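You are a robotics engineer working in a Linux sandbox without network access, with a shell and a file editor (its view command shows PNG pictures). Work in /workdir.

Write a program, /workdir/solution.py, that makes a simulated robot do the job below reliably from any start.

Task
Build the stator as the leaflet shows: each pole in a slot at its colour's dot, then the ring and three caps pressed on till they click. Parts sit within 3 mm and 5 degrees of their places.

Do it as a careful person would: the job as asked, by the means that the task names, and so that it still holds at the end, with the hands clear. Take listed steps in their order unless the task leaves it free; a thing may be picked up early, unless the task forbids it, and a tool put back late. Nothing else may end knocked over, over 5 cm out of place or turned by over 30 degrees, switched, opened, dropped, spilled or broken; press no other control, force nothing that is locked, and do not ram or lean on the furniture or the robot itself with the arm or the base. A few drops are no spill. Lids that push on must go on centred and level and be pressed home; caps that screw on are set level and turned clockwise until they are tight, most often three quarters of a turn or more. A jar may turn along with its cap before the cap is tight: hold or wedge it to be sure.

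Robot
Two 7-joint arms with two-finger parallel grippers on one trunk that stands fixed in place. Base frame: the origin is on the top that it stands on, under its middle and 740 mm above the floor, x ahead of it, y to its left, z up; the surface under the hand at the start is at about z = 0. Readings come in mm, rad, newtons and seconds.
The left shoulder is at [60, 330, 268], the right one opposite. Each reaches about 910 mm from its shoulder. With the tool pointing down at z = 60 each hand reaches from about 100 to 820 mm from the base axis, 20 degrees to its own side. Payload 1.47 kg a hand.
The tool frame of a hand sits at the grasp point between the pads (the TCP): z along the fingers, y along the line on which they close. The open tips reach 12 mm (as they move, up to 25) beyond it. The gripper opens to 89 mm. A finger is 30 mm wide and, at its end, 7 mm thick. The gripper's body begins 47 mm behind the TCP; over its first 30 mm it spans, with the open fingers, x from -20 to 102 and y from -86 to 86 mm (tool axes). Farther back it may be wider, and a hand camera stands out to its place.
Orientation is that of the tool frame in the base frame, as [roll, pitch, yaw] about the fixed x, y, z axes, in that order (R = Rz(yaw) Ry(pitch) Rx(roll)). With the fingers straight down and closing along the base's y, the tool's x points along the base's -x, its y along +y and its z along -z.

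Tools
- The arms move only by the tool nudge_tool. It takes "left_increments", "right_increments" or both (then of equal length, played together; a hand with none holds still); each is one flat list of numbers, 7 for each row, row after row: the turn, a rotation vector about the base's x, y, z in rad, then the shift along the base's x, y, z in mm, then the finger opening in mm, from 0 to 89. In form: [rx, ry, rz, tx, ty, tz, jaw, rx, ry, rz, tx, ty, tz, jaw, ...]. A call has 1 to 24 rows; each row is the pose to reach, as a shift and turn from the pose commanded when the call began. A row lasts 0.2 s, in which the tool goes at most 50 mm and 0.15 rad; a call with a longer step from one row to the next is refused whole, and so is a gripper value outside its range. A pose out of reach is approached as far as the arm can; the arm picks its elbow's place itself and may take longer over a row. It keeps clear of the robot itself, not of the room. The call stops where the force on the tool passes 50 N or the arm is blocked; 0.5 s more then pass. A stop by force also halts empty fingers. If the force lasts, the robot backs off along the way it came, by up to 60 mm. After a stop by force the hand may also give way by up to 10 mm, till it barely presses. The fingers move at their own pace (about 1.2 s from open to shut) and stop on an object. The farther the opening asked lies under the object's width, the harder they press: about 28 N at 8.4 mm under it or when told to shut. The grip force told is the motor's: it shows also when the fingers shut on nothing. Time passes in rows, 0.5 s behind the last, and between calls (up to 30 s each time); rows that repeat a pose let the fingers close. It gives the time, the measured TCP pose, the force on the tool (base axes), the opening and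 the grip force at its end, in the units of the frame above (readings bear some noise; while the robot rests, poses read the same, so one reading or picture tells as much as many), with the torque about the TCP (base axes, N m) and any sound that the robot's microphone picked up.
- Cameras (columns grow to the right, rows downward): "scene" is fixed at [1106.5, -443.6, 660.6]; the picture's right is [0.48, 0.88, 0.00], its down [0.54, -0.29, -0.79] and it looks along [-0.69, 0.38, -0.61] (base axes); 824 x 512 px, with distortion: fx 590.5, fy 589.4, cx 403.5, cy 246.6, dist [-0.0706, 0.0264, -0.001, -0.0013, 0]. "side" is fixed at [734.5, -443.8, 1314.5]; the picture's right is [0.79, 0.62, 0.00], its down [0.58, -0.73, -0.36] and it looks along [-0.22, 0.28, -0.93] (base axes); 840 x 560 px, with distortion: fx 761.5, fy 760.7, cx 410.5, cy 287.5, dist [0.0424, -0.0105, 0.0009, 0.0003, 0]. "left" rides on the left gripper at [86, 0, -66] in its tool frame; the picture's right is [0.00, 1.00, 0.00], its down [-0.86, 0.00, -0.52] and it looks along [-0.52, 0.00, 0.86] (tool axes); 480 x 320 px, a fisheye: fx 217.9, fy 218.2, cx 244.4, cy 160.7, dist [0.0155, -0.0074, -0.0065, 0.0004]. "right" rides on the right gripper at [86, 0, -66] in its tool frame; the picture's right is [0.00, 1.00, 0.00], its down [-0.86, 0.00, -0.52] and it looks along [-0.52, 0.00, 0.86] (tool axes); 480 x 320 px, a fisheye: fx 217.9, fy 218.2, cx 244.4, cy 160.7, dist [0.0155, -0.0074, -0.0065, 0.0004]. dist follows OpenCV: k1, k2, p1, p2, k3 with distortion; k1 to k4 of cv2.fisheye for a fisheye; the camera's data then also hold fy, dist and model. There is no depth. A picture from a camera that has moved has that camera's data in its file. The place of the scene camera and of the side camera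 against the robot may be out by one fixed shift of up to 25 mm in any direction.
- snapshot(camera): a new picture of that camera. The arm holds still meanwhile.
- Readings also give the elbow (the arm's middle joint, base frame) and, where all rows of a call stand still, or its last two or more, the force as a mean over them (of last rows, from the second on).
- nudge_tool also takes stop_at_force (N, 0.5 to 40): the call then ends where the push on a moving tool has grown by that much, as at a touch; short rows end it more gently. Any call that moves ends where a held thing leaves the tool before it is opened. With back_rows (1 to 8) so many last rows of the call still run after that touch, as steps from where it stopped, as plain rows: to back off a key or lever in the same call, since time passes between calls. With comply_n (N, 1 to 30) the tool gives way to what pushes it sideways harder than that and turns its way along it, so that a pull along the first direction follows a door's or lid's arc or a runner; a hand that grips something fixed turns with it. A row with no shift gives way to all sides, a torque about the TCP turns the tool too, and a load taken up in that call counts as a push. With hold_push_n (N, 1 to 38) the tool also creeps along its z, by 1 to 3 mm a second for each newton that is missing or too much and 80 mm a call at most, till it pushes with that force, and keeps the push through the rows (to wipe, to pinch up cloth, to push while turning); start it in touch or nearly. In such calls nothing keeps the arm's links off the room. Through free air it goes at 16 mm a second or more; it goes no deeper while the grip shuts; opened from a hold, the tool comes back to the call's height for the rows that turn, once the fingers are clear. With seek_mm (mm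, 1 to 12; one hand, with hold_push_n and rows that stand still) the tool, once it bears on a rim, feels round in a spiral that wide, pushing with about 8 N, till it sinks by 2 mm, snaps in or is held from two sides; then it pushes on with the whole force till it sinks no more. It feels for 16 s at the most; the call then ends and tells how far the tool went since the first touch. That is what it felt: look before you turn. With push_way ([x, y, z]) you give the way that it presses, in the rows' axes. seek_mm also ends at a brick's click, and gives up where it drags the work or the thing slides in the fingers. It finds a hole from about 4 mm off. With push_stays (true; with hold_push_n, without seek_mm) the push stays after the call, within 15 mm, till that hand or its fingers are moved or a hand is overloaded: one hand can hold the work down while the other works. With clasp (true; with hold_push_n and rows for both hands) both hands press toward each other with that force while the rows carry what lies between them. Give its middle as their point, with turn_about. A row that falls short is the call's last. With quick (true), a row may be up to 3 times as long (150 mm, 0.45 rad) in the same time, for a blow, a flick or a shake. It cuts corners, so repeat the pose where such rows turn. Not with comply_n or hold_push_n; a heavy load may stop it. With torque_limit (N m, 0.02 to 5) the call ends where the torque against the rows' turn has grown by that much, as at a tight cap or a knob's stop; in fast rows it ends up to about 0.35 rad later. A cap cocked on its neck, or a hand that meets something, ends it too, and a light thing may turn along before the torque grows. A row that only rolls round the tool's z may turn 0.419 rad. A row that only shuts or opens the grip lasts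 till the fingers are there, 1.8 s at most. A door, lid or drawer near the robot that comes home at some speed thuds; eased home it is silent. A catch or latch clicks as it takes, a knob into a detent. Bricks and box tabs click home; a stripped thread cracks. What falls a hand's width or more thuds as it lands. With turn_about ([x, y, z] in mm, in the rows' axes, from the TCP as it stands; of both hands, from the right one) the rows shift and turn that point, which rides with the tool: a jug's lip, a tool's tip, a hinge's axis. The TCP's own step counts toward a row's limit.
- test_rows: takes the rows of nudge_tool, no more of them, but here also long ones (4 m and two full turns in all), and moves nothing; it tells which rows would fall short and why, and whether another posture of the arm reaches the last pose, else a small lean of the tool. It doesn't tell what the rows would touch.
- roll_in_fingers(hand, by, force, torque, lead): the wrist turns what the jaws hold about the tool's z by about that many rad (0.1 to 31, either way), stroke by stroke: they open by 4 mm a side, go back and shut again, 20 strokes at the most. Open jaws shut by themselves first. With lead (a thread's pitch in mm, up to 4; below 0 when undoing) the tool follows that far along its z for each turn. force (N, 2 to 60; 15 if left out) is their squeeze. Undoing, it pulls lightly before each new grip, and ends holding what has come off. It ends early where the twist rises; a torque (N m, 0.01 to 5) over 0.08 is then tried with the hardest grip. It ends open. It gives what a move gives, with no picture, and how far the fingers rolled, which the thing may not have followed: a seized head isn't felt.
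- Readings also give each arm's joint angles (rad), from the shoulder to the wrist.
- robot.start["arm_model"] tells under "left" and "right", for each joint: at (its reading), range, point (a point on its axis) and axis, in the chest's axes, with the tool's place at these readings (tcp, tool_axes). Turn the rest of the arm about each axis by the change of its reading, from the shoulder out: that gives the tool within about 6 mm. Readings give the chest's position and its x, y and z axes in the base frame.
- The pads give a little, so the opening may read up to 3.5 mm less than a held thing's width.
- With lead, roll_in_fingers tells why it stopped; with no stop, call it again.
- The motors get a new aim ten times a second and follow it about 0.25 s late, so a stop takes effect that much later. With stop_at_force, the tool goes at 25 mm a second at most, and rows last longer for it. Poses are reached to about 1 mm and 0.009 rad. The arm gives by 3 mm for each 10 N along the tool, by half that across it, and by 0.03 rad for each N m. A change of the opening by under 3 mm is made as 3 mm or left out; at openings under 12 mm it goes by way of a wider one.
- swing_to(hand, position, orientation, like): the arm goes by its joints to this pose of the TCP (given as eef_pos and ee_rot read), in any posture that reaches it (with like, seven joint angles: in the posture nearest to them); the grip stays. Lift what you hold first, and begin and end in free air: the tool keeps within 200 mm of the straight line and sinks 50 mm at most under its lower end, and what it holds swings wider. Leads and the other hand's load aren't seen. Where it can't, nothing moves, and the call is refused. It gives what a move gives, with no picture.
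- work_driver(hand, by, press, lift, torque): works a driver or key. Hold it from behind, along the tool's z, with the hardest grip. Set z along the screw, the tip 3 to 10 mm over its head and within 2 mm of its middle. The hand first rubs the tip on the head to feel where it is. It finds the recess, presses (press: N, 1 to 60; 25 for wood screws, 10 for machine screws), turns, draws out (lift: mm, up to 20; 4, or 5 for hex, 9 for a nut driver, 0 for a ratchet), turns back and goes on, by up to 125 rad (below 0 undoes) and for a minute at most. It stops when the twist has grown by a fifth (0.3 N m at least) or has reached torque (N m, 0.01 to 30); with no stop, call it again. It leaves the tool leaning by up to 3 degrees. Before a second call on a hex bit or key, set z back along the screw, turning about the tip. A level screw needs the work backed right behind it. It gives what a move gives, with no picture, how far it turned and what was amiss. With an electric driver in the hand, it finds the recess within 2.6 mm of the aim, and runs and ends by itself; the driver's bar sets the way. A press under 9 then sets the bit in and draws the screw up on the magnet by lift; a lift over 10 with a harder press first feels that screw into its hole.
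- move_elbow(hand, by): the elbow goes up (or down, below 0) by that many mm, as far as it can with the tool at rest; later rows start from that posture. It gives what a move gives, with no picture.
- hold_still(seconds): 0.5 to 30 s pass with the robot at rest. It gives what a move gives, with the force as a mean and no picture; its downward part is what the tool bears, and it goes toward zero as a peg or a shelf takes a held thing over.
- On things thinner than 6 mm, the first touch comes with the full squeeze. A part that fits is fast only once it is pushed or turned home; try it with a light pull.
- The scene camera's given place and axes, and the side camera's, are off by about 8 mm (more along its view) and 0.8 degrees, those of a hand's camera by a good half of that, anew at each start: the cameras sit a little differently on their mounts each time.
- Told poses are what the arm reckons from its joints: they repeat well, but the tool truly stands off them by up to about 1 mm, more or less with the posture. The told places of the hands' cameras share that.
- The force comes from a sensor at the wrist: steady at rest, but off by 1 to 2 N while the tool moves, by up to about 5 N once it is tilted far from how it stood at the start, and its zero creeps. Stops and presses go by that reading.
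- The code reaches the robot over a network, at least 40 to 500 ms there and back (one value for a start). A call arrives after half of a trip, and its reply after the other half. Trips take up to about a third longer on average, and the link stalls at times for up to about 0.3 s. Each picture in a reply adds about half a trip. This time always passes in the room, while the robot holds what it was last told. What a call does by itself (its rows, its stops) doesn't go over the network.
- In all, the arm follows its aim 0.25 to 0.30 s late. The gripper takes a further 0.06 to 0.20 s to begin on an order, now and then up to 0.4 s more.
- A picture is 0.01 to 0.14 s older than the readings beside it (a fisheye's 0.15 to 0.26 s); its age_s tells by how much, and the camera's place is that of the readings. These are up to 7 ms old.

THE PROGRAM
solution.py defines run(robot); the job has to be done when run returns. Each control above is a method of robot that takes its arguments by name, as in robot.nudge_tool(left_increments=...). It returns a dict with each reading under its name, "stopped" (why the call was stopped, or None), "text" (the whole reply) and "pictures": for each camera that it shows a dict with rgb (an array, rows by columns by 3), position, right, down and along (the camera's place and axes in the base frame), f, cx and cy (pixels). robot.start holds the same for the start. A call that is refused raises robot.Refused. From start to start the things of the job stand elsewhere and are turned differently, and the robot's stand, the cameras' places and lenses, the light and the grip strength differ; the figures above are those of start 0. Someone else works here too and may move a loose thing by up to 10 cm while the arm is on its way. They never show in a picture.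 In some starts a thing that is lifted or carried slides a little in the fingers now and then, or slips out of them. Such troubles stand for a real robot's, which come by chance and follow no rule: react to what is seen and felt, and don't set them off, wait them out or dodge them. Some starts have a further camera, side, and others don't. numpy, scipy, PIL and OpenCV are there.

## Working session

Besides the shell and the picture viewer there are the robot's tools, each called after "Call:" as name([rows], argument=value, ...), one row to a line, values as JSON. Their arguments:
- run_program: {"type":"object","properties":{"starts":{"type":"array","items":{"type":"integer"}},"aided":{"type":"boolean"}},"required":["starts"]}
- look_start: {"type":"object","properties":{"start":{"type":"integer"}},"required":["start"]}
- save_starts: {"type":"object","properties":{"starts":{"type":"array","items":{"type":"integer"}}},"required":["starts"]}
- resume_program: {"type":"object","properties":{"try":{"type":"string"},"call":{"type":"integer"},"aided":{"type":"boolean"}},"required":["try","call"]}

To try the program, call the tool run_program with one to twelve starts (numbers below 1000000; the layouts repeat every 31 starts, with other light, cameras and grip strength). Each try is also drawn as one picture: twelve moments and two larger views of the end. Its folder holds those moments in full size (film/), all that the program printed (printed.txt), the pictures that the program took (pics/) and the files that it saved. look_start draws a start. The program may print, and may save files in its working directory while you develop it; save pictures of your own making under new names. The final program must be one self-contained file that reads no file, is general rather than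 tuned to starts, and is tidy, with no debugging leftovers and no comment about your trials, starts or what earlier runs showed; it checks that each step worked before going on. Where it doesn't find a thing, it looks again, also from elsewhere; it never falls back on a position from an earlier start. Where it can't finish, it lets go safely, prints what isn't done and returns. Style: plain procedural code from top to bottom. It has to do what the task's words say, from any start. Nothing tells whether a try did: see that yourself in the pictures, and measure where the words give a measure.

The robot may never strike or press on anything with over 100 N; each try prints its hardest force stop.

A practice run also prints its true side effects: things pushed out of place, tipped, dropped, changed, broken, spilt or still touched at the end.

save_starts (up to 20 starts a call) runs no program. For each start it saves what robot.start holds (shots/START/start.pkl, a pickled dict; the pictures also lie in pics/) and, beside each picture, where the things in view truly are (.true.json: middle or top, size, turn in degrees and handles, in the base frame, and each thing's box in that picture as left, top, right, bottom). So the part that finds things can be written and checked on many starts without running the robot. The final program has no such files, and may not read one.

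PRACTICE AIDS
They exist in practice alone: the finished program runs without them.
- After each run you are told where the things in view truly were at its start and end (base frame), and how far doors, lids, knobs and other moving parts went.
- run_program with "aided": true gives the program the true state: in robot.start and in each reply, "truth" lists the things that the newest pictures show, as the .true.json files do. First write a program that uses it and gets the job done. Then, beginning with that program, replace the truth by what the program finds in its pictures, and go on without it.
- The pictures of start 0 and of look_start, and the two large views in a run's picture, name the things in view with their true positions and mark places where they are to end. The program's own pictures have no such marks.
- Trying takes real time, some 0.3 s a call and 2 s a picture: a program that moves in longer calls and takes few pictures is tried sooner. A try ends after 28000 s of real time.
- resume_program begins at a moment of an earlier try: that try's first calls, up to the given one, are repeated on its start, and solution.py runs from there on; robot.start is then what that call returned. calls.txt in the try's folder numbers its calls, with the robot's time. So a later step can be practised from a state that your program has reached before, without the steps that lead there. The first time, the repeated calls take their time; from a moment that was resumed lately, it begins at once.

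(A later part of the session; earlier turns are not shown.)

```bash
cd /workdir; cat src/50_motion.py
```

```text
# ---------------------------------------------------------------- keeping clear

# Balls (x, y, z, radius) that wrap each link in its own frame.
LINK_BALLS = [
    [(0, 15, 0, 55), (0, -65, 0, 55), (0, 10, 90, 48), (0, -50, 90, 48), (0, 0, 170, 52)],
    [(-35, 25, -65, 48), (-35, -25, -65, 48), (0, 45, 0, 50), (0, -45, 0, 50)],
    [(-65, 25, 65, 46), (-65, -25, 65, 46), (-77, 0, 135, 46), (-77, 0, 190, 46)],
    [(0, 45, -90, 42), (0, -45, -90, 42), (0, 60, 0, 44), (0, -60, 0, 44)],
    [(-20, 0, 10, 50), (-76, 0, 5, 48), (-76, 0, 55, 45)],
    [(0, 0, -145, 46), (0, 24, -88, 40), (0, -24, -88, 40), (-40, 0, -102, 32), (55, 0, -100, 22), (86, 0, -74, 25)],
]
UPPER_BALLS, WRIST_BALLS, BODY_BALLS = slice(0, 5), slice(13, None), slice(2, 26)
# The mast and the arms' columns, with the margin that the robot keeps from them.
MAST_BALLS = np.array([(-90, 0, 105, 34)] + [(-0.25 * (z - 100), 0, z, 31) for z in range(115, 800, 35)], float)
MAST_FOOT, MAST_PLATE = [(0, 0, 56, 42), (0, 0, 46, 90)], ((-27, 0, 94), (98, 25, 9))
COLUMN_BALLS = {hand: np.array([(*SHOULDER[hand][:2], z, 70) for z in range(-15, 290, 42)]) for hand in HANDS}
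# The room that an arm needs wherever it rests.
RESTING_BALLS = {hand: np.vstack([COLUMN_BALLS[hand], (*SHOULDER[hand], 88), (*SHOULDER[hand] + 90 * UP, 75)])
                 for hand in HANDS}
TRANSIT_FLOOR, HOVER = 86.0, 160.0
LOWEST_ELBOW = 1.05  # the upper arm's greatest lean from upright
EASY = 12.0  # a posture that costs more than this is avoided


def other_hand(hand):
    return HANDS[1 - HANDS.index(hand)]


def tip_reach(opening):
    """How far the finger tips reach beyond the TCP at this opening."""
    return np.interp(opening, [0, 13, 25, 40, 50, 60, 89], [24.2, 24.9, 24.9, 23.9, 22.6, 20.8, 12.0])


def finger_balls(opening):
    half, tip = opening / 2, tip_reach(opening)
    return [(x, side * (half + y), tip - z, r) for side in (-1, 1)
            for x, y, z, r in ((-9, 4, 8, 7), (9, 4, 8, 7), (0, 10, 32, 17), (0, 18, 68, 24))]


def arm_balls(hand, q, opening):
    """Balls round the arm, its fingers and what they hold, for postures q."""
    held = S.held[hand]
    tool = LINK_BALLS[-1] + finger_balls(opening) + ([(*held.p, SHAPES[held.kind].radius)] if held else [])
    balls = []
    for (origin, axes), local in zip(link_frames(hand, q), LINK_BALLS[:-1] + [tool]):
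        local = np.array(local, float)
        centres = origin[..., None, :] + local[:, :3] @ np.swapaxes(axes, -1, -2)
        balls.append(np.concatenate([centres, np.broadcast_to(local[:, 3:], centres.shape[:-1] + (1,))], -1))
    return np.concatenate(balls, -2)


def balls_now(hand):
    return arm_balls(hand, joints(hand), S.jaw[hand])


def distance_to(things, points):
    """Distance of the points from the nearest of the things, which are upright cylinders (x, y, radius, height)."""
    things = np.reshape(things, (-1, 4))
    beside = norm(points[..., None, :2] - things[:, :2]) - things[:, 2]
    return np.hypot(np.maximum(beside, 0), np.maximum(points[..., 2:] - things[:, 3], 0)).min(-1, initial=np.inf)


def gap_between(a, b):
    """The smallest gap between the balls b and each set of balls in a."""
    squares = (a[..., :3] ** 2).sum(-1)[..., None] + (b[..., None, :, :3] ** 2).sum(-1) - 2 * a[..., :3] @ np.swapaxes(b[..., :3], -1, -2)
    return (np.sqrt(abs(squares)) - a[..., :, None, 3] - b[..., None, :, 3]).min((-2, -1))


def spare_room(hand, q, opening, floor=-np.inf, things=()):
    """Spare room round the arm in postures q: to things nearby, to the floor given, and to the partition."""
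    balls = arm_balls(hand, q, opening)
    centres, z, radii, wrist = balls[..., :3], balls[..., 2], balls[..., 3], balls[..., WRIST_BALLS, :]
    gaps = np.min([to_leaflet(centres) - np.minimum(0.4 * radii, 12), distance_to([*things, *MAST_FOOT], centres),
                   np.maximum(on_grid(S.to_bins, centres) - 20, z - BIN_HEIGHT),
                   norm(np.maximum(abs(centres - MAST_PLATE[0]) - MAST_PLATE[1], 0)) - 4], 0)
    nearby = np.min([(gaps - radii).min(-1), gap_between(wrist, balls[..., UPPER_BALLS, :]),
                     gap_between(balls, np.vstack([MAST_BALLS, RESTING_BALLS[other_hand(hand)]])),
                     gap_between(wrist, COLUMN_BALLS[hand]), (z - radii)[..., BODY_BALLS].min(-1)], 0)
    # The elbow strays from the planned way more than the shoulder and the hand do.
    margins = (8, min(55, S.wall[1] - SHOULDER[hand] @ S.wall[0] - 66))
    partition = S.wall[1] - centres @ S.wall[0] - radii - np.interp(z, (270, 380), margins)
    return np.stack([nearby, (z - radii).min(-1) - floor, partition.min(-1)], -1)


def is_clear(hand, q):
    """Whether the arm with its fingers open is free in all the postures q."""
    return (spare_room(hand, q, 89) > 0).all()


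def strain(q):
    """Grows as a posture nears a joint's limit, a straight, folded or low elbow, or a straight wrist."""
    spare = np.minimum(q - JOINT_LOW, JOINT_HIGH - q)
    return (30 * np.maximum(0, np.array([0.3, 0.3, 0.3, 0.15, 0.3, 0.2, 0.65]) - spare).sum(-1)
            + 6 * np.maximum(0, 1.1 - q[..., 3]) + 25 * np.maximum(0, q[..., 3] - 2.6) + 20 * np.maximum(0, 0.4 - abs(q[..., 5]))
            + 60 * np.maximum(0, abs(q[..., 1]) - LOWEST_ELBOW) * (q[..., 3] > 1.2))


def effort(hand, q, start):
    """Cost of going from `start` to postures q; a high elbow is liked, postures near those that failed are not."""
    cost = strain(q) + 0.4 * norm(q - start) + 10 - link_frames(hand, q)[1][0][:, 2] / 60 + 4 * (q[:, 5] < 0)
    return cost + sum(4 * np.exp(-norm((q - failed)[:, :6]) ** 2 / 0.5) for failed in S.failed[hand])


def station(hand, p, R, opening, things=(), start=None):
    """The best posture over the pose p, R from which the tool can go straight down to it, and its cost."""
    rise = max(HOVER - p[2], 0)
    low = postures(hand, p, R)
    high = postures(hand, p + rise * UP, R) if len(low) else low
    if not len(high):
        return None, np.inf
    cost = effort(hand, high, joints(hand) if start is None else start)
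    best = np.argsort(cost)[:160:4]
    high, cost = high[best], cost[best]
    elbows = [link_frames(hand, q)[1][0] for q in (low, high)]
    apart = norm(high[:, None] - low) + norm(elbows[1][:, None] - elbows[0]) / 100
    low = low[np.argmin(apart, 1)]
    room = spare_room(hand, np.array([low, (low + high) / 2, high]), opening, things=things).min(0)
    cost += strain(low) + 0.1 * np.maximum(0, 35 - room[:, 0]) + 0.3 * np.maximum(0, 8 - room.min(1))
    cost += sum(8 * np.exp(-(norm(p - at) / 40) ** 2 - (norm(rotvec(R @ axes.T)) / 0.3) ** 2) for at, axes in S.blocked)
    cost[(room < 0).any(1) | (apart.min(1) > 0.5 + rise / 60)] = np.inf
    return high[np.argmin(cost)], cost.min()


def steps_between(a, b):
    return np.linspace(a, b, int(norm(b - a) / 0.05) + 2)


def level_way(hand, start, goal):
    """Postures from start to goal that keep the tool just over the straight line between the two."""
    way = np.linspace(start, goal, int(norm((goal - start)[:6]) / 0.7) + 2)
    p, R = link_frames(hand, way)[-1]
    for k, place in list(enumerate(np.linspace(p[0], p[-1], len(way))))[1:-1]:
        q = postures(hand, place + 25 * UP, R[k])
        if len(q):
            way[k] = q[np.argmin(norm(q - way[k]))]
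    return way


def find_way(hand, start, goal):
    """Postures that lead from start to goal with straight joint moves between them, or None. Parts are carried low."""
    other_balls, ceiling = balls_now(other_hand(hand)), 280 if S.held[hand] else 520

    def room(q):
        p, R = link_frames(hand, q)[-1]
        limits = [gap_between(arm_balls(hand, q, S.jaw[hand]), other_balls) - 25, ceiling - p[..., 2],
                  -100 * R[..., 2, 2] - 50, 150 - on_grid(S.to_mat, p)]
        return np.concatenate([np.stack(limits, -1), spare_room(hand, q, S.jaw[hand], TRANSIT_FLOOR)], -1)

    if room(goal)[0] < 0:
        return None
    needed = np.minimum(room(np.array([start, goal])).min(0) - 3, 4)

    def is_free(a, b):
        return (room(steps_between(a, b)) > needed).all()

    for way in [level_way(hand, start, goal)] * bool(S.held[hand]) + [(start, goal)]:
        if all(is_free(a, b) for a, b in zip(way, way[1:])) and norm(np.diff(way, axis=0)).sum() < 1.4 * norm(goal - start) + 0.1:
            return list(way[1:])
    # Grow a tree of free moves from each end until they meet.
    trees = [[[start]], [[goal]]]
    for turn in range(600):
        grown, waiting, ceiling = trees[turn % 2], trees[1 - turn % 2], min(ceiling + 1, 520)
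        tries = start + (goal - start) * S.random.random((40, 1)) + S.random.normal(0, min(0.3 + turn / 150, 1.2), (40, 7))
        tries = np.clip(tries, JOINT_LOW + 0.15, JOINT_HIGH - 0.15)
        tries[:, 1] = tries[:, 1].clip(-LOWEST_ELBOW, LOWEST_ELBOW)
        tries = tries[(room(tries) > needed).all(1) & (tries[:, 3] > 0.6)]
        if not len(tries):
            continue
        branch = min(grown, key=lambda way: norm(way[-1] - tries[0]))
        via = branch[-1] + (tries[0] - branch[-1]) * min(1, 1.2 / norm(tries[0] - branch[-1]))
        if not is_free(branch[-1], via):
            continue
        grown.append(branch + [via])
        facing = min(waiting, key=lambda way: norm(way[-1] - via))
        if is_free(via, facing[-1]):
            way = (grown[-1] + facing[::-1])[::-1 if turn % 2 else 1]
            short = [0]
            while short[-1] < len(way) - 1:
                short.append(next(k for k in range(len(way) - 1, 0, -1)
                                  if k == short[-1] + 1 or is_free(way[short[-1]], way[k])))
            return [way[k] for k in short[1:]]
    return None


# ---------------------------------------------------------------- moving

LOST = "left the tool"  # the robot's words when a thing slips out of the fingers


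def joints(hand):
    return np.array(S.reply[hand + "_joint angles"])


def tool_pose(hand):
    return np.array(S.reply[hand + "_eef_pos"], float), Rotation.from_euler("xyz", S.reply[hand + "_ee_rot"]).as_matrix()


def width(hand):
    return S.reply[hand + "_width"]


def listen(reply):
    """Counts the clicks heard, less the parts heard coming loose."""
    heard = reply.get("heard") or ""
    S.clicks += heard.count("snap") + heard.count("click") - heard.count("pop")
    return reply


def take_reply(hand, reply, p, R, settled, expected="as much as was asked"):
    """Notes a move's readings and the pose commanded after it. Gives why it stopped, if that was to be expected."""
    stop = reply["stopped"] or ""
    S.reply, S.settled = listen(reply), settled and not stop
    S.aim[hand] = tool_pose(hand) if stop else (p, R)
    if S.held[hand] if LOST in stop else stop and expected not in stop:
        raise Setback(stop)
    return stop


def swing(hand, q, halvings=3):
    """Goes to the posture by the joints; a step that the robot refuses is made in two halves."""
    p, R = link_frames(hand, q)[-1]
    try:
        reply = S.robot.swing_to(hand=hand, position=p.tolist(), like=q.tolist(),
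                                 orientation=Rotation.from_matrix(R).as_euler("xyz").tolist())
    except S.robot.Refused as refusal:
        if not halvings:
            raise Setback(f"the {hand} arm cannot swing there ({refusal})")
        swing(hand, (joints(hand) + q) / 2, halvings - 1)
        return swing(hand, q, halvings - 1)
    take_reply(hand, reply, p, R, False)
    if norm(balls_now(hand) - arm_balls(hand, q, S.jaw[hand])).max() > 50:
        raise Setback(f"the {hand} arm has taken another posture than was asked")


def follow_way(hand, goal):
    """Goes to the posture on a free way, in swings short enough to keep to it; tells whether there was one."""
    way = find_way(hand, joints(hand), goal)
    S.failed[hand].append(goal)
    for a, b in zip([joints(hand)] + way, way) if way else []:
        through_straight_wrist = 4 * (min(a[5], b[5]) < 0.3 and max(a[5], b[5]) > -0.3)
        count = int(max(norm((b - a)[:6]), through_straight_wrist * abs(b[5] - a[5]))) + 1
        for q in np.linspace(a, b, count + 1)[1:]:
            swing(hand, q)
    if way:
        S.failed[hand].pop()
    return bool(way)


def resting_postures(hand):
    """Easy postures with the hand high over the mat."""
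    spots = [(at_height(SHOULDER[hand] + reach * heading(yaw), 340), yaw)
             for yaw in np.radians(np.arange(-120, 121, 15)) for reach in (290, 380)]
    q = np.vstack([postures(hand, p, pointing_down(yaw))[::4] for p, yaw in spots if on_grid(S.to_mat, p) < 140])
    q = q[effort(hand, q, q) < 0.6 * EASY]
    return q[(spare_room(hand, q, 89) > (20, 0, 5)).all(1)]


def step_aside(hand, busy):
    """Takes the arm to a resting posture well away from the balls `busy`."""
    q = S.resting[hand]
    gaps = np.array([gap_between(balls, busy) for balls in arm_balls(hand, q, S.jaw[hand])])
    for _ in range(3):
        if not len(q) or follow_way(hand, q[np.argmin(effort(hand, q, joints(hand)) - 2 * np.sqrt(gaps.clip(0, 150)))]):
            return


def travel(hand, goal):
    """Goes to the posture. The other arm makes room; if that is not enough, this one first draws back."""
    other = other_hand(hand)
    for draw_back in (False, True):
        if draw_back:
            step_aside(hand, balls_now(other))
        busy = arm_balls(hand, np.linspace(joints(hand), goal, 6), S.jaw[hand]).reshape(-1, 4)
        if gap_between(balls_now(other), busy) < 70:
            step_aside(other, busy)
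        if follow_way(hand, goal):
            return
    raise Setback(f"there is no free way for the {hand} arm")


def move(hand, p, R=None, step=25.0, settle=2, **options):
    """Takes the tool straight to the pose; tells whether the touch asked for in the options ended the move."""
    p0, R0 = S.aim[hand]
    R = R0 if R is None else R
    turn = rotvec(R @ R0.T)
    count = int(np.clip(np.ceil(max(norm(p - p0) / step, norm(turn) / 0.1)), 1, 24 - settle))
    rows = [[*(turn * k / count), *((p - p0) * k / count), S.jaw[hand]] for k in [*range(1, count + 1)] + [count] * settle]
    reply = S.robot.nudge_tool(**{hand + "_increments": np.ravel(rows).tolist()}, **options)
    stop = take_reply(hand, reply, p, R, True)
    if LOST in stop:  # empty finger tips have only come off what they pressed on
        return move(hand, p, R, step, settle, **options)
    return bool(stop)


def move_exactly(hand, p, R, **options):
    """Moves to the pose and takes out what the arm falls short by."""
    touched = move(hand, p, R, **options)
    at, axes = tool_pose(hand)
    if norm(at - p) > 8 and not touched:
        S.blocked.append((p, R))
        raise Setback(f"the {hand} arm falls short of the pose")
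    if not touched and (norm(at - p) > 0.6 or norm(rotvec(R @ axes.T)) > 0.008):
        move(hand, 2 * p - at, R @ axes.T @ R)


def push_down(hand, force, **options):
    reply = S.robot.nudge_tool(**{hand + "_increments": [0, 0, 0, 0, 0, 0, S.jaw[hand]] * 12}, hold_push_n=force, **options)
    stopped = take_reply(hand, reply, *S.aim[hand], False, expected="")
    S.aim[hand] = tool_pose(hand)
    return stopped


def press(hand, force, **seeking):
    """Pushes straight down, feeling round if asked, then eases off."""
    if not push_down(hand, force, **seeking):
        push_down(hand, 2)


def rise_to(hand, z, step=25.0):
    p = S.aim[hand][0]
    if p[2] < z - 1:
        move(hand, at_height(p, z), step=step)
        if norm(tool_pose(hand)[0] - S.aim[hand][0]) > 1.5:  # a push has left its mark on the commanded pose
            S.aim[hand] = tool_pose(hand)


def set_jaw(hand, opening):
    if S.jaw[hand] != min(opening, 89):
        S.jaw[hand] = float(min(opening, 89))
        move(hand, S.aim[hand][0], settle=1)


def rest():
    S.reply, S.settled = listen(S.robot.hold_still(seconds=0.5)), True
```

```bash
cd /workdir; cat src/60_vision.py src/70_carrier.py
```

```text
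# ---------------------------------------------------------------- seeing

def lens_mask(cam):
    """Pixels inside the lens's picture circle."""
    lit = cv2.findNonZero(cv2.morphologyEx(np.uint8(cam.rgb.max(2) > 12), cv2.MORPH_OPEN, disc(1)))
    return cv2.erode(cv2.fillConvexPoly(np.zeros(cam.rgb.shape[:2], np.uint8), cv2.convexHull(lit), 1), disc(2)) > 0


def covered_by(cam, bodies):
    """Pixels that small convex bodies, given by their corners, cover."""
    mask = np.zeros(cam.rgb.shape[:2], np.uint8)
    for corners in bodies:
        pixels = project(cam, corners)
        if (pixels[:, 0] > -1000).any():
            cv2.fillConvexPoly(mask, cv2.convexHull(np.int32(np.round(pixels[pixels[:, 0] > -1000]))), 1)
    return mask > 0


def silhouettes(cam, things):
    """Pixels that upright cylinders (x, y, radius, top, bottom) cover."""
    return covered_by(cam, [np.vstack([np.c_[circle(radius, 16, x, y), np.full(16, z)] for z in ends])
                            for x, y, radius, *ends in things])


def finger_mask(cam, p, R, opening):
    """Pixels that the fingers of a tool at p, R cover."""
    half, tip = opening / 2, tip_reach(opening)
    blocks = ((16, 0, 9, 42, -1), (16, 2, 15, 50, 10), (13, 3, 26, 75, 36), (13, 10, 60, 95, 60))
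    return covered_by(cam, [p + np.array([(a, side * (half + b), tip - c) for a in (-x, x) for b in (inner, outer)
                                          for c in (back, front)]) @ R.T
                            for x, inner, outer, back, front in blocks for side in (-1, 1)])


def balls_mask(cam, balls, margin=0):
    return covered_by(cam, [ball[:3] + circle(ball[3] + margin, 10) @ axes_towards(cam, ball[:3])[:2] for ball in balls])


def stand_mask(cam):
    """Pixels that the mast and the feet of the arms cover."""
    feet = [(x, y, radius, *ends) for x, y, _ in SHOULDER.values() for radius, *ends in ((66, 10, 0), (46, 60, 10))]
    plate = MAST_PLATE[0] + MAST_PLATE[1] * np.stack(np.meshgrid(*[(-1, 1)] * 3), -1).reshape(-1, 3)
    return (silhouettes(cam, feet + [(0, 0, 53, 36, 0), (0, 0, 35, 90, 0), (*MAST_BALLS[0, :2], 42, 115, 85)])
            | covered_by(cam, [plate]) | balls_mask(cam, MAST_BALLS[MAST_BALLS[:, 2] < cam.origin[2] - 50]))


def leaflet_mask(cam):
    """Pixels that the leaflet covers."""
    along, up = np.meshgrid(np.linspace(-1, 1, 13) * (LEAFLET_HALF_WIDTH + 3), np.linspace(-3, LEAFLET_HEIGHT / LEAFLET_SLOPE[2], 7))
    board = S.leaflet[0] + (up[..., None] * LEAFLET_SLOPE + along[..., None] * (0, 1, 0)) @ S.leaflet[1].T
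    return covered_by(cam, [board[i:i + 2, k:k + 2].reshape(4, 3) for i in range(6) for k in range(12)])


def take_picture(name):
    """A new picture; `valid` marks the pixels that show the room rather than the robot."""
    if not S.settled:
        rest()
    cam = camera_of(listen(S.robot.snapshot(camera=name))["pictures"][name])
    cam.name, cam.valid = name, lens_mask(cam)
    if name in HANDS:
        cam = remounted(cam, S.mount[name])
        cam.valid &= ~(finger_mask(cam, *tool_pose(name), width(name)) | balls_mask(cam, balls_now(other_hand(name))))
    else:
        cam.valid &= ~balls_mask(cam, np.vstack([balls_now(hand) for hand in HANDS]), 15)
    cam.valid &= ~stand_mask(cam)
    return cam


def colour_masks(rgb):
    """Pixels that look like each of the three colours of the poles and dots."""
    r, g, b = np.moveaxis(np.log(np.maximum(rgb, 0) + np.float32(8)), -1, 0)
    return {"red": (r - g > 0.38) & (r - b > 0.3) & (g - b < 0.5 * (r - g)),
            "yellow": (g - b > 0.42) & (r - g > -0.1) & (r - g < 0.2 + 0.3 * (g - b)),
            "blue": (b - r > 0.33) & (b - g > 0.15)}


def axes_towards(cam, point):
    along = (point - cam.origin) / norm(point - cam.origin)
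    right = np.cross(cam.axes[1], along)
    return np.array([right / norm(right), np.cross(along, right / norm(right)), along])


def close_up(cam, point, radius):
    """An undistorted cut-out of the picture round the point, as a camera of its own."""
    distance, axes = norm(point - cam.origin), axes_towards(cam, point)
    focal = max(cam.focal[0], 24 * distance / radius)
    half = int(focal * radius / distance) + 2
    u, v = np.meshgrid(*[np.arange(-half, half + 1) / focal] * 2)
    points = cam.origin + np.stack([u, v, np.ones_like(u)], -1) @ axes
    layers = look_up(cam, np.float32(np.dstack([cam.rgb, cam.valid])), points)
    return SimpleNamespace(origin=cam.origin, axes=axes, focal=focal, half=half, pixel=distance / focal,
                           rgb=cv2.GaussianBlur(layers[..., :3], (0, 0), 0.5), valid=layers[..., 3] > 0.99)


def draw(view, shape, p, R, zoom=1):
    """An image of face numbers, 0 where the part is not, enlarged by `zoom`."""
    eye = (view.origin - p) @ R
    seen = (shape.corners - eye) @ R.T @ view.axes.T
    pixels = np.int32(16 * ((seen[:, :2] / seen[:, 2:] * view.focal + view.half + 0.5) * zoom - 0.5))
    facing = ((eye - shape.corners[shape.cuts[:-1]]) * shape.normals).sum(1) > 0
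    nearness = -abs(np.clip(eye[shape.stack_axis], *shape.spans.T) - eye[shape.stack_axis])
    image = np.zeros(((2 * view.half + 1) * zoom,) * 2, np.uint8)
    for k in np.argsort(nearness, kind="stable"):
        if facing[k]:
            cv2.fillConvexPoly(image, pixels[shape.cuts[k]:shape.cuts[k + 1]], int(k) + 1, shift=4)
    return image


def fill_in(image, known):
    """The image where it is known, smoothly carried on over the rest."""
    weight = np.float32(known)[..., None]
    total = sum(share * cv2.GaussianBlur(np.dstack([image * weight, weight]), (0, 0), sigma)
                for sigma, share in ((1.5, 1), (4, 1e-2), (15, 1e-4)))
    return total[..., :3] / (total[..., 3:] + 1e-12)


def refine_pose(view, kind, shape, p, R, freedom, unknown=None, rounds=6):
    """Moves the part till its drawing, each face in a colour of its own, fits the picture.

    The rows of `freedom` are the shifts and turns (six numbers) by which the pose may be off.
    `unknown` marks the pixels that need not be background; without it, these are the part's own.
    """
    zoom, size = 3, view.rgb.shape[1::-1]
    x, count = np.zeros(len(freedom)), len(shape.materials)
    steps = 0.5 * view.pixel / (norm(freedom[:, :3]) + 0.7 * shape.radius * norm(freedom[:, 3:]))
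    colours = np.zeros((count, 3), np.float32)

    def pose(x):
        return p + x @ freedom[:, :3], rot(x @ freedom[:, 3:]) @ R

    def paint(faces):
        fine = np.take(np.c_[colours, np.float32(np.arange(count) > 0)], faces, 0)
        coarse = cv2.resize(fine, size, interpolation=cv2.INTER_AREA)
        return cv2.GaussianBlur(coarse[..., :3] + (1 - coarse[..., 3:]) * behind, (0, 0), 0.85)

    for turn in range(rounds + 1):
        faces = draw(view, shape, *pose(x), zoom)
        part = faces[1::zoom, 1::zoom] > 0
        if turn == 0 or unknown is None:
            behind = fill_in(view.rgb, view.valid & ~(cv2.dilate(np.uint8(part), disc(2)) > 0 if unknown is None else unknown))
        areas = np.bincount(faces.ravel(), minlength=count)
        for again in range(2):
            left = view.rgb - paint(faces) if turn or again else view.rgb
            left = cv2.resize(left, faces.shape[::-1], interpolation=cv2.INTER_NEAREST).reshape(-1, 3)
            colours[1:] += (np.array([np.bincount(faces.ravel(), c, count) for c in left.T]) / np.maximum(areas, 1)).T[1:]
        miss = (view.rgb - paint(faces)) * view.valid[..., None]
        scale = 10 + 0.2 * view.rgb.mean()
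        weight = 1 / (1 + (norm(miss) / scale) ** 2)
        if turn < rounds:
            slopes = np.array([paint(draw(view, shape, *pose(x + d), zoom)) - paint(draw(view, shape, *pose(x - d), zoom))
                               for d in np.diag(steps)]) * view.valid[..., None] / (2 * steps[:, None, None, None])
            weighted = (slopes * weight[..., None]).reshape(len(x), -1) / (2 * scale) ** 2
            change = np.linalg.solve(weighted @ slopes.reshape(len(x), -1).T + np.eye(len(x)), weighted @ miss.ravel() - x)
            x += np.clip(1.5 * change, -3 * steps, 3 * steps)

    # Small marks tell apart the poses that look alike: the ring's arrow, a cap's bore.
    marks = [np.clip(norm(np.log((abs(colours[k]) + 10) / (abs(colours[ground]) + 10))) / 0.25 - 1, -1, 1)
             for k, ground in shape.marks if areas[k] > 2 * zoom ** 2]
    counted = (part if unknown is None else part | unknown) & view.valid
    materials = shape.materials[faces[1::zoom, 1::zoom]]
    scores = np.take_along_axis(material_scores(view, kind), materials[..., None], 2)
    main = (materials == shape.materials[1]) & view.valid
    p, R = pose(x)
    return SimpleNamespace(kind=kind, p=p, R=R, marked=np.mean(marks) if marks else 0.0,
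                           misfit=(1 - weight)[counted].sum() * (view.pixel / shape.radius) ** 2 / 2,
                           likeness=scores[part].sum() / max(part.sum(), 1), coloured=scores[main].sum() / max(main.sum(), 1))


def material_scores(view, kind):
    """For each material, how strongly each pixel speaks for it against the mat."""
    mat, masks = mat_mask(view.rgb), colour_masks(view.rgb)
    light = view.rgb.mean(2) / (np.median(view.rgb[mat].mean(1)) if mat.any() else 70)
    own = masks.get(kind, np.zeros_like(mat))
    pale = (light > 1.0) & ~(masks["red"] | masks["yellow"] | masks["blue"])
    scores = {"plastic": np.select([own, mat], [1.5, -1.5], 0.0), "steel": np.select([own, mat], [-0.7, -0.3], 1.0),
              "coil": np.select([own, mat], [-0.3, -0.7], 1.0), "black": np.select([mat, light < 1], [-1.0, 1.0], 0.2),
              "brass": np.select([masks["yellow"], mat], [3.0, -1.0], 0.5),
              "white": np.select([mat, pale], [-0.7, 3.0 if kind == "ring" else 1.5], 0.3),
              "hole": np.select([mat, pale], [0.0, 0.0], 1.0)}
    return np.float32(np.dstack([scores[name] for name in MATERIALS]) * view.valid[..., None])


def turn_between(kind, a, b):
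    """The angle between two sets of axes of a part; a cap's turn about its own axis does not count."""
    return np.arccos(np.clip(a[:, 2] @ b[:, 2], -1, 1)) if kind == "cap" else norm(rotvec(a @ b.T))


def doubt(fit):
    return fit.misfit - 0.1 * fit.marked - 0.2 * fit.likeness - 0.02 * fit.R[2, 2]


MAT_ROUND = {**dict.fromkeys(SHAPES, 0.45), "cap": 0.75}  # the least share of mat round a part that lies in the open
ON_THE_LEVEL = np.array([(8, 0, 0, 0, 0, 0), (0, 8, 0, 0, 0, 0), (0, 0, 0, 0, 0, 0.3)])


def mat_round(cam, mat, valid, kind, p):
    """The share of mat in what shows round a part at p."""
    points = p + circle(SHAPES[kind].radius + 10, 24)[None] @ axes_towards(cam, p)[:2]
    on_mat, seen = look_up(cam, np.float32(np.dstack([mat & valid, valid])), points).sum((0, 1))
    return on_mat / max(seen, 1)


def wrong_end(view, p, R):
    """Whether the end that a pole turns to the camera is not the one that its pose says; only its top has two pins."""
    eye = (view.origin - p) @ R
    shifts = np.stack(np.meshgrid(*[np.linspace(-1.5, 1.5, 7)] * 2), -1).reshape(-1, 1, 2)
    greyness = 0
    for pin in PINS:
        points = np.insert(pin + shifts + np.vstack([circle(0.6, 4), circle(3.4, 12)]), 2, 17.8 * np.sign(eye[2]), -1)
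        seen = (p + points @ R.T - view.origin) @ view.axes.T
        colours = np.log(cv2.remap(view.rgb, np.float32(seen[..., :2] / seen[..., 2:] * view.focal + view.half), None, cv2.INTER_LINEAR) + 10)
        middle, ground = colours[:, :4].mean(1), np.median(colours[:, 4:], 1)
        tint = np.median(ground, 0) - np.median(ground, 0).mean()
        greyness += (ground - middle) @ tint / (tint @ tint + 1e-6) / len(PINS)
    return abs(eye[2]) - 17 > 0.25 * norm(eye) and (greyness.max() > 0.085) != (eye[2] > 0)


def match_part(cam, kind, spot, like=None, slack=18.0):
    """Tries the part near the spot in all the ways it can rest, or in those close to the axes `like`; gives the best fit."""
    shape = SHAPES[kind]
    cam = SimpleNamespace(**{**vars(cam), "valid": cam.valid & ~leaflet_mask(cam)})
    view = close_up(cam, at_height(spot, 0.6 * shape.radius), shape.radius + slack)
    scores, margin = material_scores(view, kind), int(slack / view.pixel)
    guesses = []
    for rest, down in enumerate(shape.rests):
        for yaw in np.radians(np.arange(0, 1 if shape is CAP and down[2] else 360, 10)):
            p, R = resting(shape, down, spot, yaw)
            if like is not None and turn_between(kind, R, like) > 0.3:
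                continue
            materials = shape.materials[draw(view, shape, p, R, 3)[1::3, 1::3]][margin:-margin, margin:-margin]
            fit = sum(cv2.matchTemplate(scores[..., m], np.float32(materials == m), cv2.TM_CCORR)
                      for m in set(shape.materials[1:]))
            _, best, _, (u, v) = cv2.minMaxLoc(fit)
            ray = p - view.origin + view.pixel * ((u - margin) * view.axes[0] + (v - margin) * view.axes[1])
            guesses.append((best, rest, yaw, view.origin + ray * (p[2] - view.origin[2]) / ray[2], R))
    guesses.sort(key=lambda guess: -guess[0])
    chosen = []
    for guess in guesses:
        if guess[0] > 0.8 * guesses[0][0] and all(guess[1] != c[1] or abs(wrap(guess[2] - c[2])) > 0.45 for c in chosen):
            chosen.append(guess)
    if not chosen:
        return None
    view = close_up(cam, chosen[0][3], shape.radius + 5)
    covered = np.any([draw(view, shape, p, R) for *_, p, R in chosen[:7]], 0)
    unknown = cv2.dilate(np.uint8((cv2.dilate(np.uint8(covered), disc(2)) > 0) & ~mat_mask(view.rgb)), disc(1)) > 0
    fits = [refine_pose(view, kind, shape, p, R, ON_THE_LEVEL, unknown) for *_, p, R in chosen[:7]]
    best = min(fits, key=doubt)
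    if shape is POLE and (like is None or like[2, 2] > 0.7) and wrong_end(view, best.p, best.R):
        best = refine_pose(view, kind, shape, best.p, best.R * (1, -1, -1), ON_THE_LEVEL, unknown)
    alike = best.likeness > 0.48 and best.coloured > 0.5 and best.misfit < 0.75
    return best if alike and mat_round(cam, mat_mask(cam.rgb), cam.valid, kind, best.p) > 0.6 * MAT_ROUND[kind] else None


def on_workplace(p):
    """Whether the point lies on the mat round the carrier, and not in a bin or on another bench."""
    return (PLATE[0] + 6 < norm((p - S.centre)[:2]) < WORKPLACE and not near_robot(p, 60)
            and on_grid(S.to_mat, p) < 40 and on_grid(S.to_bins, p) > 10)


def spot_parts(cam):
    """Kinds and rough places of the patches on the mat that have the colour and the size of a part."""
    rgb = cv2.GaussianBlur(np.float32(cam.rgb), (0, 0), 0.6)
    mat, masks = mat_mask(cam.rgb), colour_masks(rgb)
    light = rgb.mean(2) / fill_in(rgb, mat).mean(2).clip(10)
    tinted = masks["red"] | masks["yellow"] | masks["blue"]
    masks.update(yellow=masks["yellow"] & (light > 0.85), ring=~mat & (light < 0.9), cap=~mat & ~tinted & (light > 1.15))
    valid = cam.valid & ~leaflet_mask(cam)
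    rim = cv2.erode(np.uint8(cam.valid), disc(3), borderValue=0) == 0
    spots = []
    for kind, mask in masks.items():
        height, smallest, largest = {"cap": (11, 7, 23), "ring": (12, 36, 72)}.get(kind, (24, 11, 52))
        mask = cv2.morphologyEx(np.uint8(mask & valid), cv2.MORPH_CLOSE, disc(1 if kind == "cap" else 2))
        _, labels, stats, middles = cv2.connectedComponentsWithStats(mask)
        for label in 1 + np.flatnonzero(stats[1:, 4] > 6):
            p = on_level(cam, middles[label], height)
            distance = norm(p - cam.origin)
            size, length = np.array([np.sqrt(stats[label, 4]), stats[label, 2:4].max()]) * distance / cam.focal[0]
            if not smallest < size < largest or length > 1.7 * largest or cam.origin[2] < 0.25 * distance:
                continue
            if not on_workplace(p) or on_leaflet(cam, p):
                continue
            share = mat_round(cam, mat, valid, kind, p) / MAT_ROUND[kind]
            crowded = any(norm(np.cross(spot.p - p, axes_towards(cam, p)[2])) < 30 for spot in spots)
            if share > 0.6 and (kind in COLOURS or not crowded):
                plain = share > 1 and not rim[labels == label].any() and norm((p - S.centre)[:2]) > PLATE[0] + distance / 30
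                spots.append(SimpleNamespace(kind=kind, p=p, distance=distance, plain=plain))
    return spots
# ---------------------------------------------------------------- the carrier

def carrier_candidates(cams):
    """Places that look like the carrier's round plate on the mat, the likeliest first."""
    radius = np.hypot(*np.mgrid[-20:21, -20:21]) * CELL
    total = np.zeros(GRID.shape[:2])
    for cam in cams:
        mat = mat_mask(cam.rgb)
        mat, other = np.moveaxis(look_up(cam, np.float32(np.dstack([mat, cam.valid & ~mat])), GRID + PLATE_TOP * UP), -1, 0)
        score = sum(cv2.filter2D(layer, -1, np.float32(area / area.sum()))
                    for layer, area in ((other, radius < 68), (mat, abs(radius - 90) < 9)))
        total += np.maximum(score - 1.5, 0)
    total[near_robot(GRID, 130)] = 0
    places = []
    while total.max() > 0 and len(places) < 4:
        places.append(GRID.reshape(-1, 3)[np.argmax(total)])
        total[norm(GRID - places[-1]) < 100] = 0
    return places


def find_dots(cam, near, reach=190.0):
    """Middles and colours of the whole dots that show on the level of the carrier's plate."""
    step = 0.5 if reach < 150 else 0.8
    offsets = np.arange(-reach, reach, step)
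    level = np.stack(np.meshgrid(near[0] + offsets, near[1] + offsets, [PLATE_TOP], indexing="ij"), -1)[:, :, 0]
    image = look_up(cam, cv2.GaussianBlur(np.float32(cam.rgb), (0, 0), 0.6), level)
    dots, half = [], int(7.5 / step)
    for colour, mask in colour_masks(image).items():
        _, _, stats, middles = cv2.connectedComponentsWithStats(cv2.morphologyEx(np.uint8(mask), cv2.MORPH_OPEN, disc(2)))
        for (column, row), size in zip(np.int32(np.round(middles[1:])), stats[1:, 4] * step ** 2):
            window = np.s_[max(row - half, 0):row + half + 1, max(column - half, 0):column + half + 1]
            if not 30 < size < 110 or image[window].shape[:2] != (2 * half + 1,) * 2:
                continue
            patch, points = image[window], level[window]
            off = norm(points - level[row, column])
            # How much of each pixel is dot: its tint, measured against the grey round the dot.
            grey, inner = np.median(patch[abs(off - 6.2) < 0.5], 0), np.median(patch[off < 2.5], 0)
            tint = inner - grey * (inner @ grey) / (grey @ grey + 1e-6)
            share = np.clip(patch @ tint / (tint @ tint + 1e-6) * 2 - 0.5, 0, 1) * (off < 7)
            middle = np.tensordot(share, points, 2) / (share.sum() + 1e-6)
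            spread = np.linalg.eigvalsh(np.cov(points[..., :2].reshape(-1, 2).T, aweights=share.ravel() + 1e-9))
            pixel = norm(middle - cam.origin) ** 2 / (cam.origin[2] - PLATE_TOP) / cam.focal[0]
            if abs(2 * np.sqrt(spread) - DOT_RADIUS).max() < 0.3 + 0.25 * pixel and np.ptp(2 * np.sqrt(spread)) < 0.15 + 0.25 * pixel:
                dots.append((middle, colour))
    return dots


def slot_angles(yaw):
    return yaw + np.arange(9) * 2 * np.pi / 9


def dots_on_circle(dots):
    """The carrier's middle and a turn that explain the most dots, with the (slot, dot) pairs explained."""
    middles = np.array([middle for middle, _ in dots])
    best = (None, None, [])
    for a in middles:
        for b in middles:
            chord = norm(b - a)
            if 30 < chord < 125:
                centre = (a + b) / 2 + np.cross(UP, b - a) / chord * np.sqrt(DOT_CIRCLE ** 2 - chord ** 2 / 4)
                misses = norm(middles[:, None] - centre - DOT_CIRCLE * heading(slot_angles(azimuth(a - centre))))
                pairs = [(np.argmin(miss), dot) for miss, dot in zip(misses, dots) if miss.min() < 5]
                if len(pairs) > len(best[2]):
                    best = (centre, azimuth(a - centre), pairs)
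    return best


def sight_carrier(cam, reach):
    """The slots whose dots show in the picture and the dots' pixels; notes the carrier's rough pose."""
    dots = find_dots(cam, S.centre, reach)
    centre, yaw, pairs = dots_on_circle(dots) if len(dots) > 1 else (None, None, [])
    if len(pairs) < 3:
        # Two dots will do where they lie as expected.
        centre, yaw = at_height(S.centre, PLATE_TOP), S.yaw
        pairs = [(slot, dot) for slot, angle in enumerate(slot_angles(yaw)) for dot in dots
                 if norm(centre + DOT_CIRCLE * heading(angle) - dot[0]) < 4]
        if len(pairs) < 2 or not S.calibrated:
            return None
    slots = np.array([slot for slot, _ in pairs])
    colours = np.array([COLOURS.index(colour) for _, (_, colour) in pairs])
    # The numbering that goes with the colours seen so far and turns the carrier least.
    unlike = S.dot_colours < S.dot_colours.max(1, keepdims=True)
    first = np.argmin([unlike[(slots - k) % 9, colours].sum() + abs(wrap(angle - S.yaw)) / 10
                       for k, angle in enumerate(slot_angles(yaw))])
    S.centre, S.yaw, slots = at_height(centre, 0), wrap(slot_angles(yaw)[first]), (slots - first) % 9
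    S.dot_colours[slots, colours] += 1
    return slots, project(cam, np.array([middle for _, (middle, _) in pairs]))


def dot_misses(cam, sighting, pose):
    slots, pixels = sighting
    return (project(cam, at_height(pose, PLATE_TOP) + DOT_CIRCLE * heading(slot_angles(pose[2])[slots])) - pixels).ravel() / 0.3


def locate_carrier(cam):
    """Measures the carrier's place and turn from its dots; tells whether they showed."""
    sighting = sight_carrier(cam, 100) or sight_carrier(cam, 220)
    if sighting:
        pose = least_squares(lambda x: dot_misses(cam, sighting, x), [*S.centre[:2], S.yaw], loss="soft_l1").x
        S.centre, S.yaw = at_height(pose, 0), pose[2]
    return bool(sighting)


# How far the tool stands past the spot towards its camera's side, and its tilt; the best views come first.
VIEWS, SIDE_VIEWS = ((0, 0), (60, 0), (-90, 0.7), (130, 0), (220, 0)), ((50, 0), (20, 0), (100, 0))


def viewpoint(hands, spot, height, sides):
    """A hand and a posture for looking down at the spot, from one of the sides if any are given."""
    options = []
    for hand in hands:
        for yaw in sides or np.radians(np.arange(0, 360, 40)) + S.random.random():
            for rank, (offset, tilt) in enumerate(SIDE_VIEWS if sides else VIEWS):
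                q, cost = station(hand, at_height(spot + offset * heading(yaw), height), pointing_down(yaw, tilt), 89)
                options.append((cost + 5 * rank + 2 * S.random.random() + 5 * (hand not in S.calibrated), hand, q))
                if np.isfinite(cost):
                    break
    cost, hand, q = min(options, key=lambda option: option[0])
    if not np.isfinite(cost):
        raise Setback("no hand gets a view of the place")
    return hand, q


def look_at(spot, hands=HANDS, height=HOVER, sides=()):
    hand, q = viewpoint(hands, spot, height, sides)
    if S.jaw[hand] < 60:
        set_jaw(hand, 70)
    travel(hand, q)
    return take_picture(hand)


def calibrate(hand):
    """Finds how the hand's camera sits on its mount, from the dots as seen while the hand rolls and shifts."""
    cams = [look_at(S.centre, [hand], 190)]
    home, (p, R) = joints(hand), S.aim[hand]
    for shift in ((45, 0, 0), (-25, 40, -45), (-25, -40, 0)):
        q = postures(hand, p + shift, R)
        if len(q) and norm(q - home).min() < 0.6 and is_clear(hand, q[np.argmin(norm(q - home))]):
            move(hand, p + shift)
            cams.append(take_picture(hand))
    move(hand, p)
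    for q7 in np.sign(home[6]) * np.array([2.4, 0.8, -0.8, -2.4]):
        q = np.r_[joints(hand)[:6], q7]
        if is_clear(hand, steps_between(joints(hand), q)):
            swing(hand, q)
            cams.append(take_picture(hand))
    views = [(cam, sighting) for cam in cams for sighting in [sight_carrier(cam, 140)] if sighting]
    if len(views) < 4:
        raise Setback("the carrier's dots do not show")

    def misses(x):
        return np.concatenate([dot_misses(remounted(cam, x[:6]), sighting, x[6:]) for cam, sighting in views]
                              + [x[:6] / (5, 5, 5, 0.01, 0.01, 0.01)])

    result = least_squares(misses, np.r_[np.zeros(6), S.centre[:2], S.yaw], loss="soft_l1")
    if np.percentile(abs(result.fun), 80) > 2:
        raise Setback("the views of the carrier do not agree")
    S.mount[hand], S.centre, S.yaw = result.x[:6], at_height(result.x[6:], 0), result.x[8]
    return [remounted(cam, result.x[:6]) for cam, _ in views]


def key_scores(cam):
    """For each slot, how much the side of the shaft that faces it looks like the brass key."""
    brass = np.float32(colour_masks(cv2.GaussianBlur(np.float32(cam.rgb), (0, 0), 0.6))["yellow"])
    points = np.array([(r, side, z) for r in (9.5, 11) for side in (-1.5, 0, 1.5) for z in (52, 57, 62)])
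    return look_up(cam, brass, S.centre + points @ np.swapaxes(rot_z(slot_angles(S.yaw)), 1, 2)).mean(1)
```

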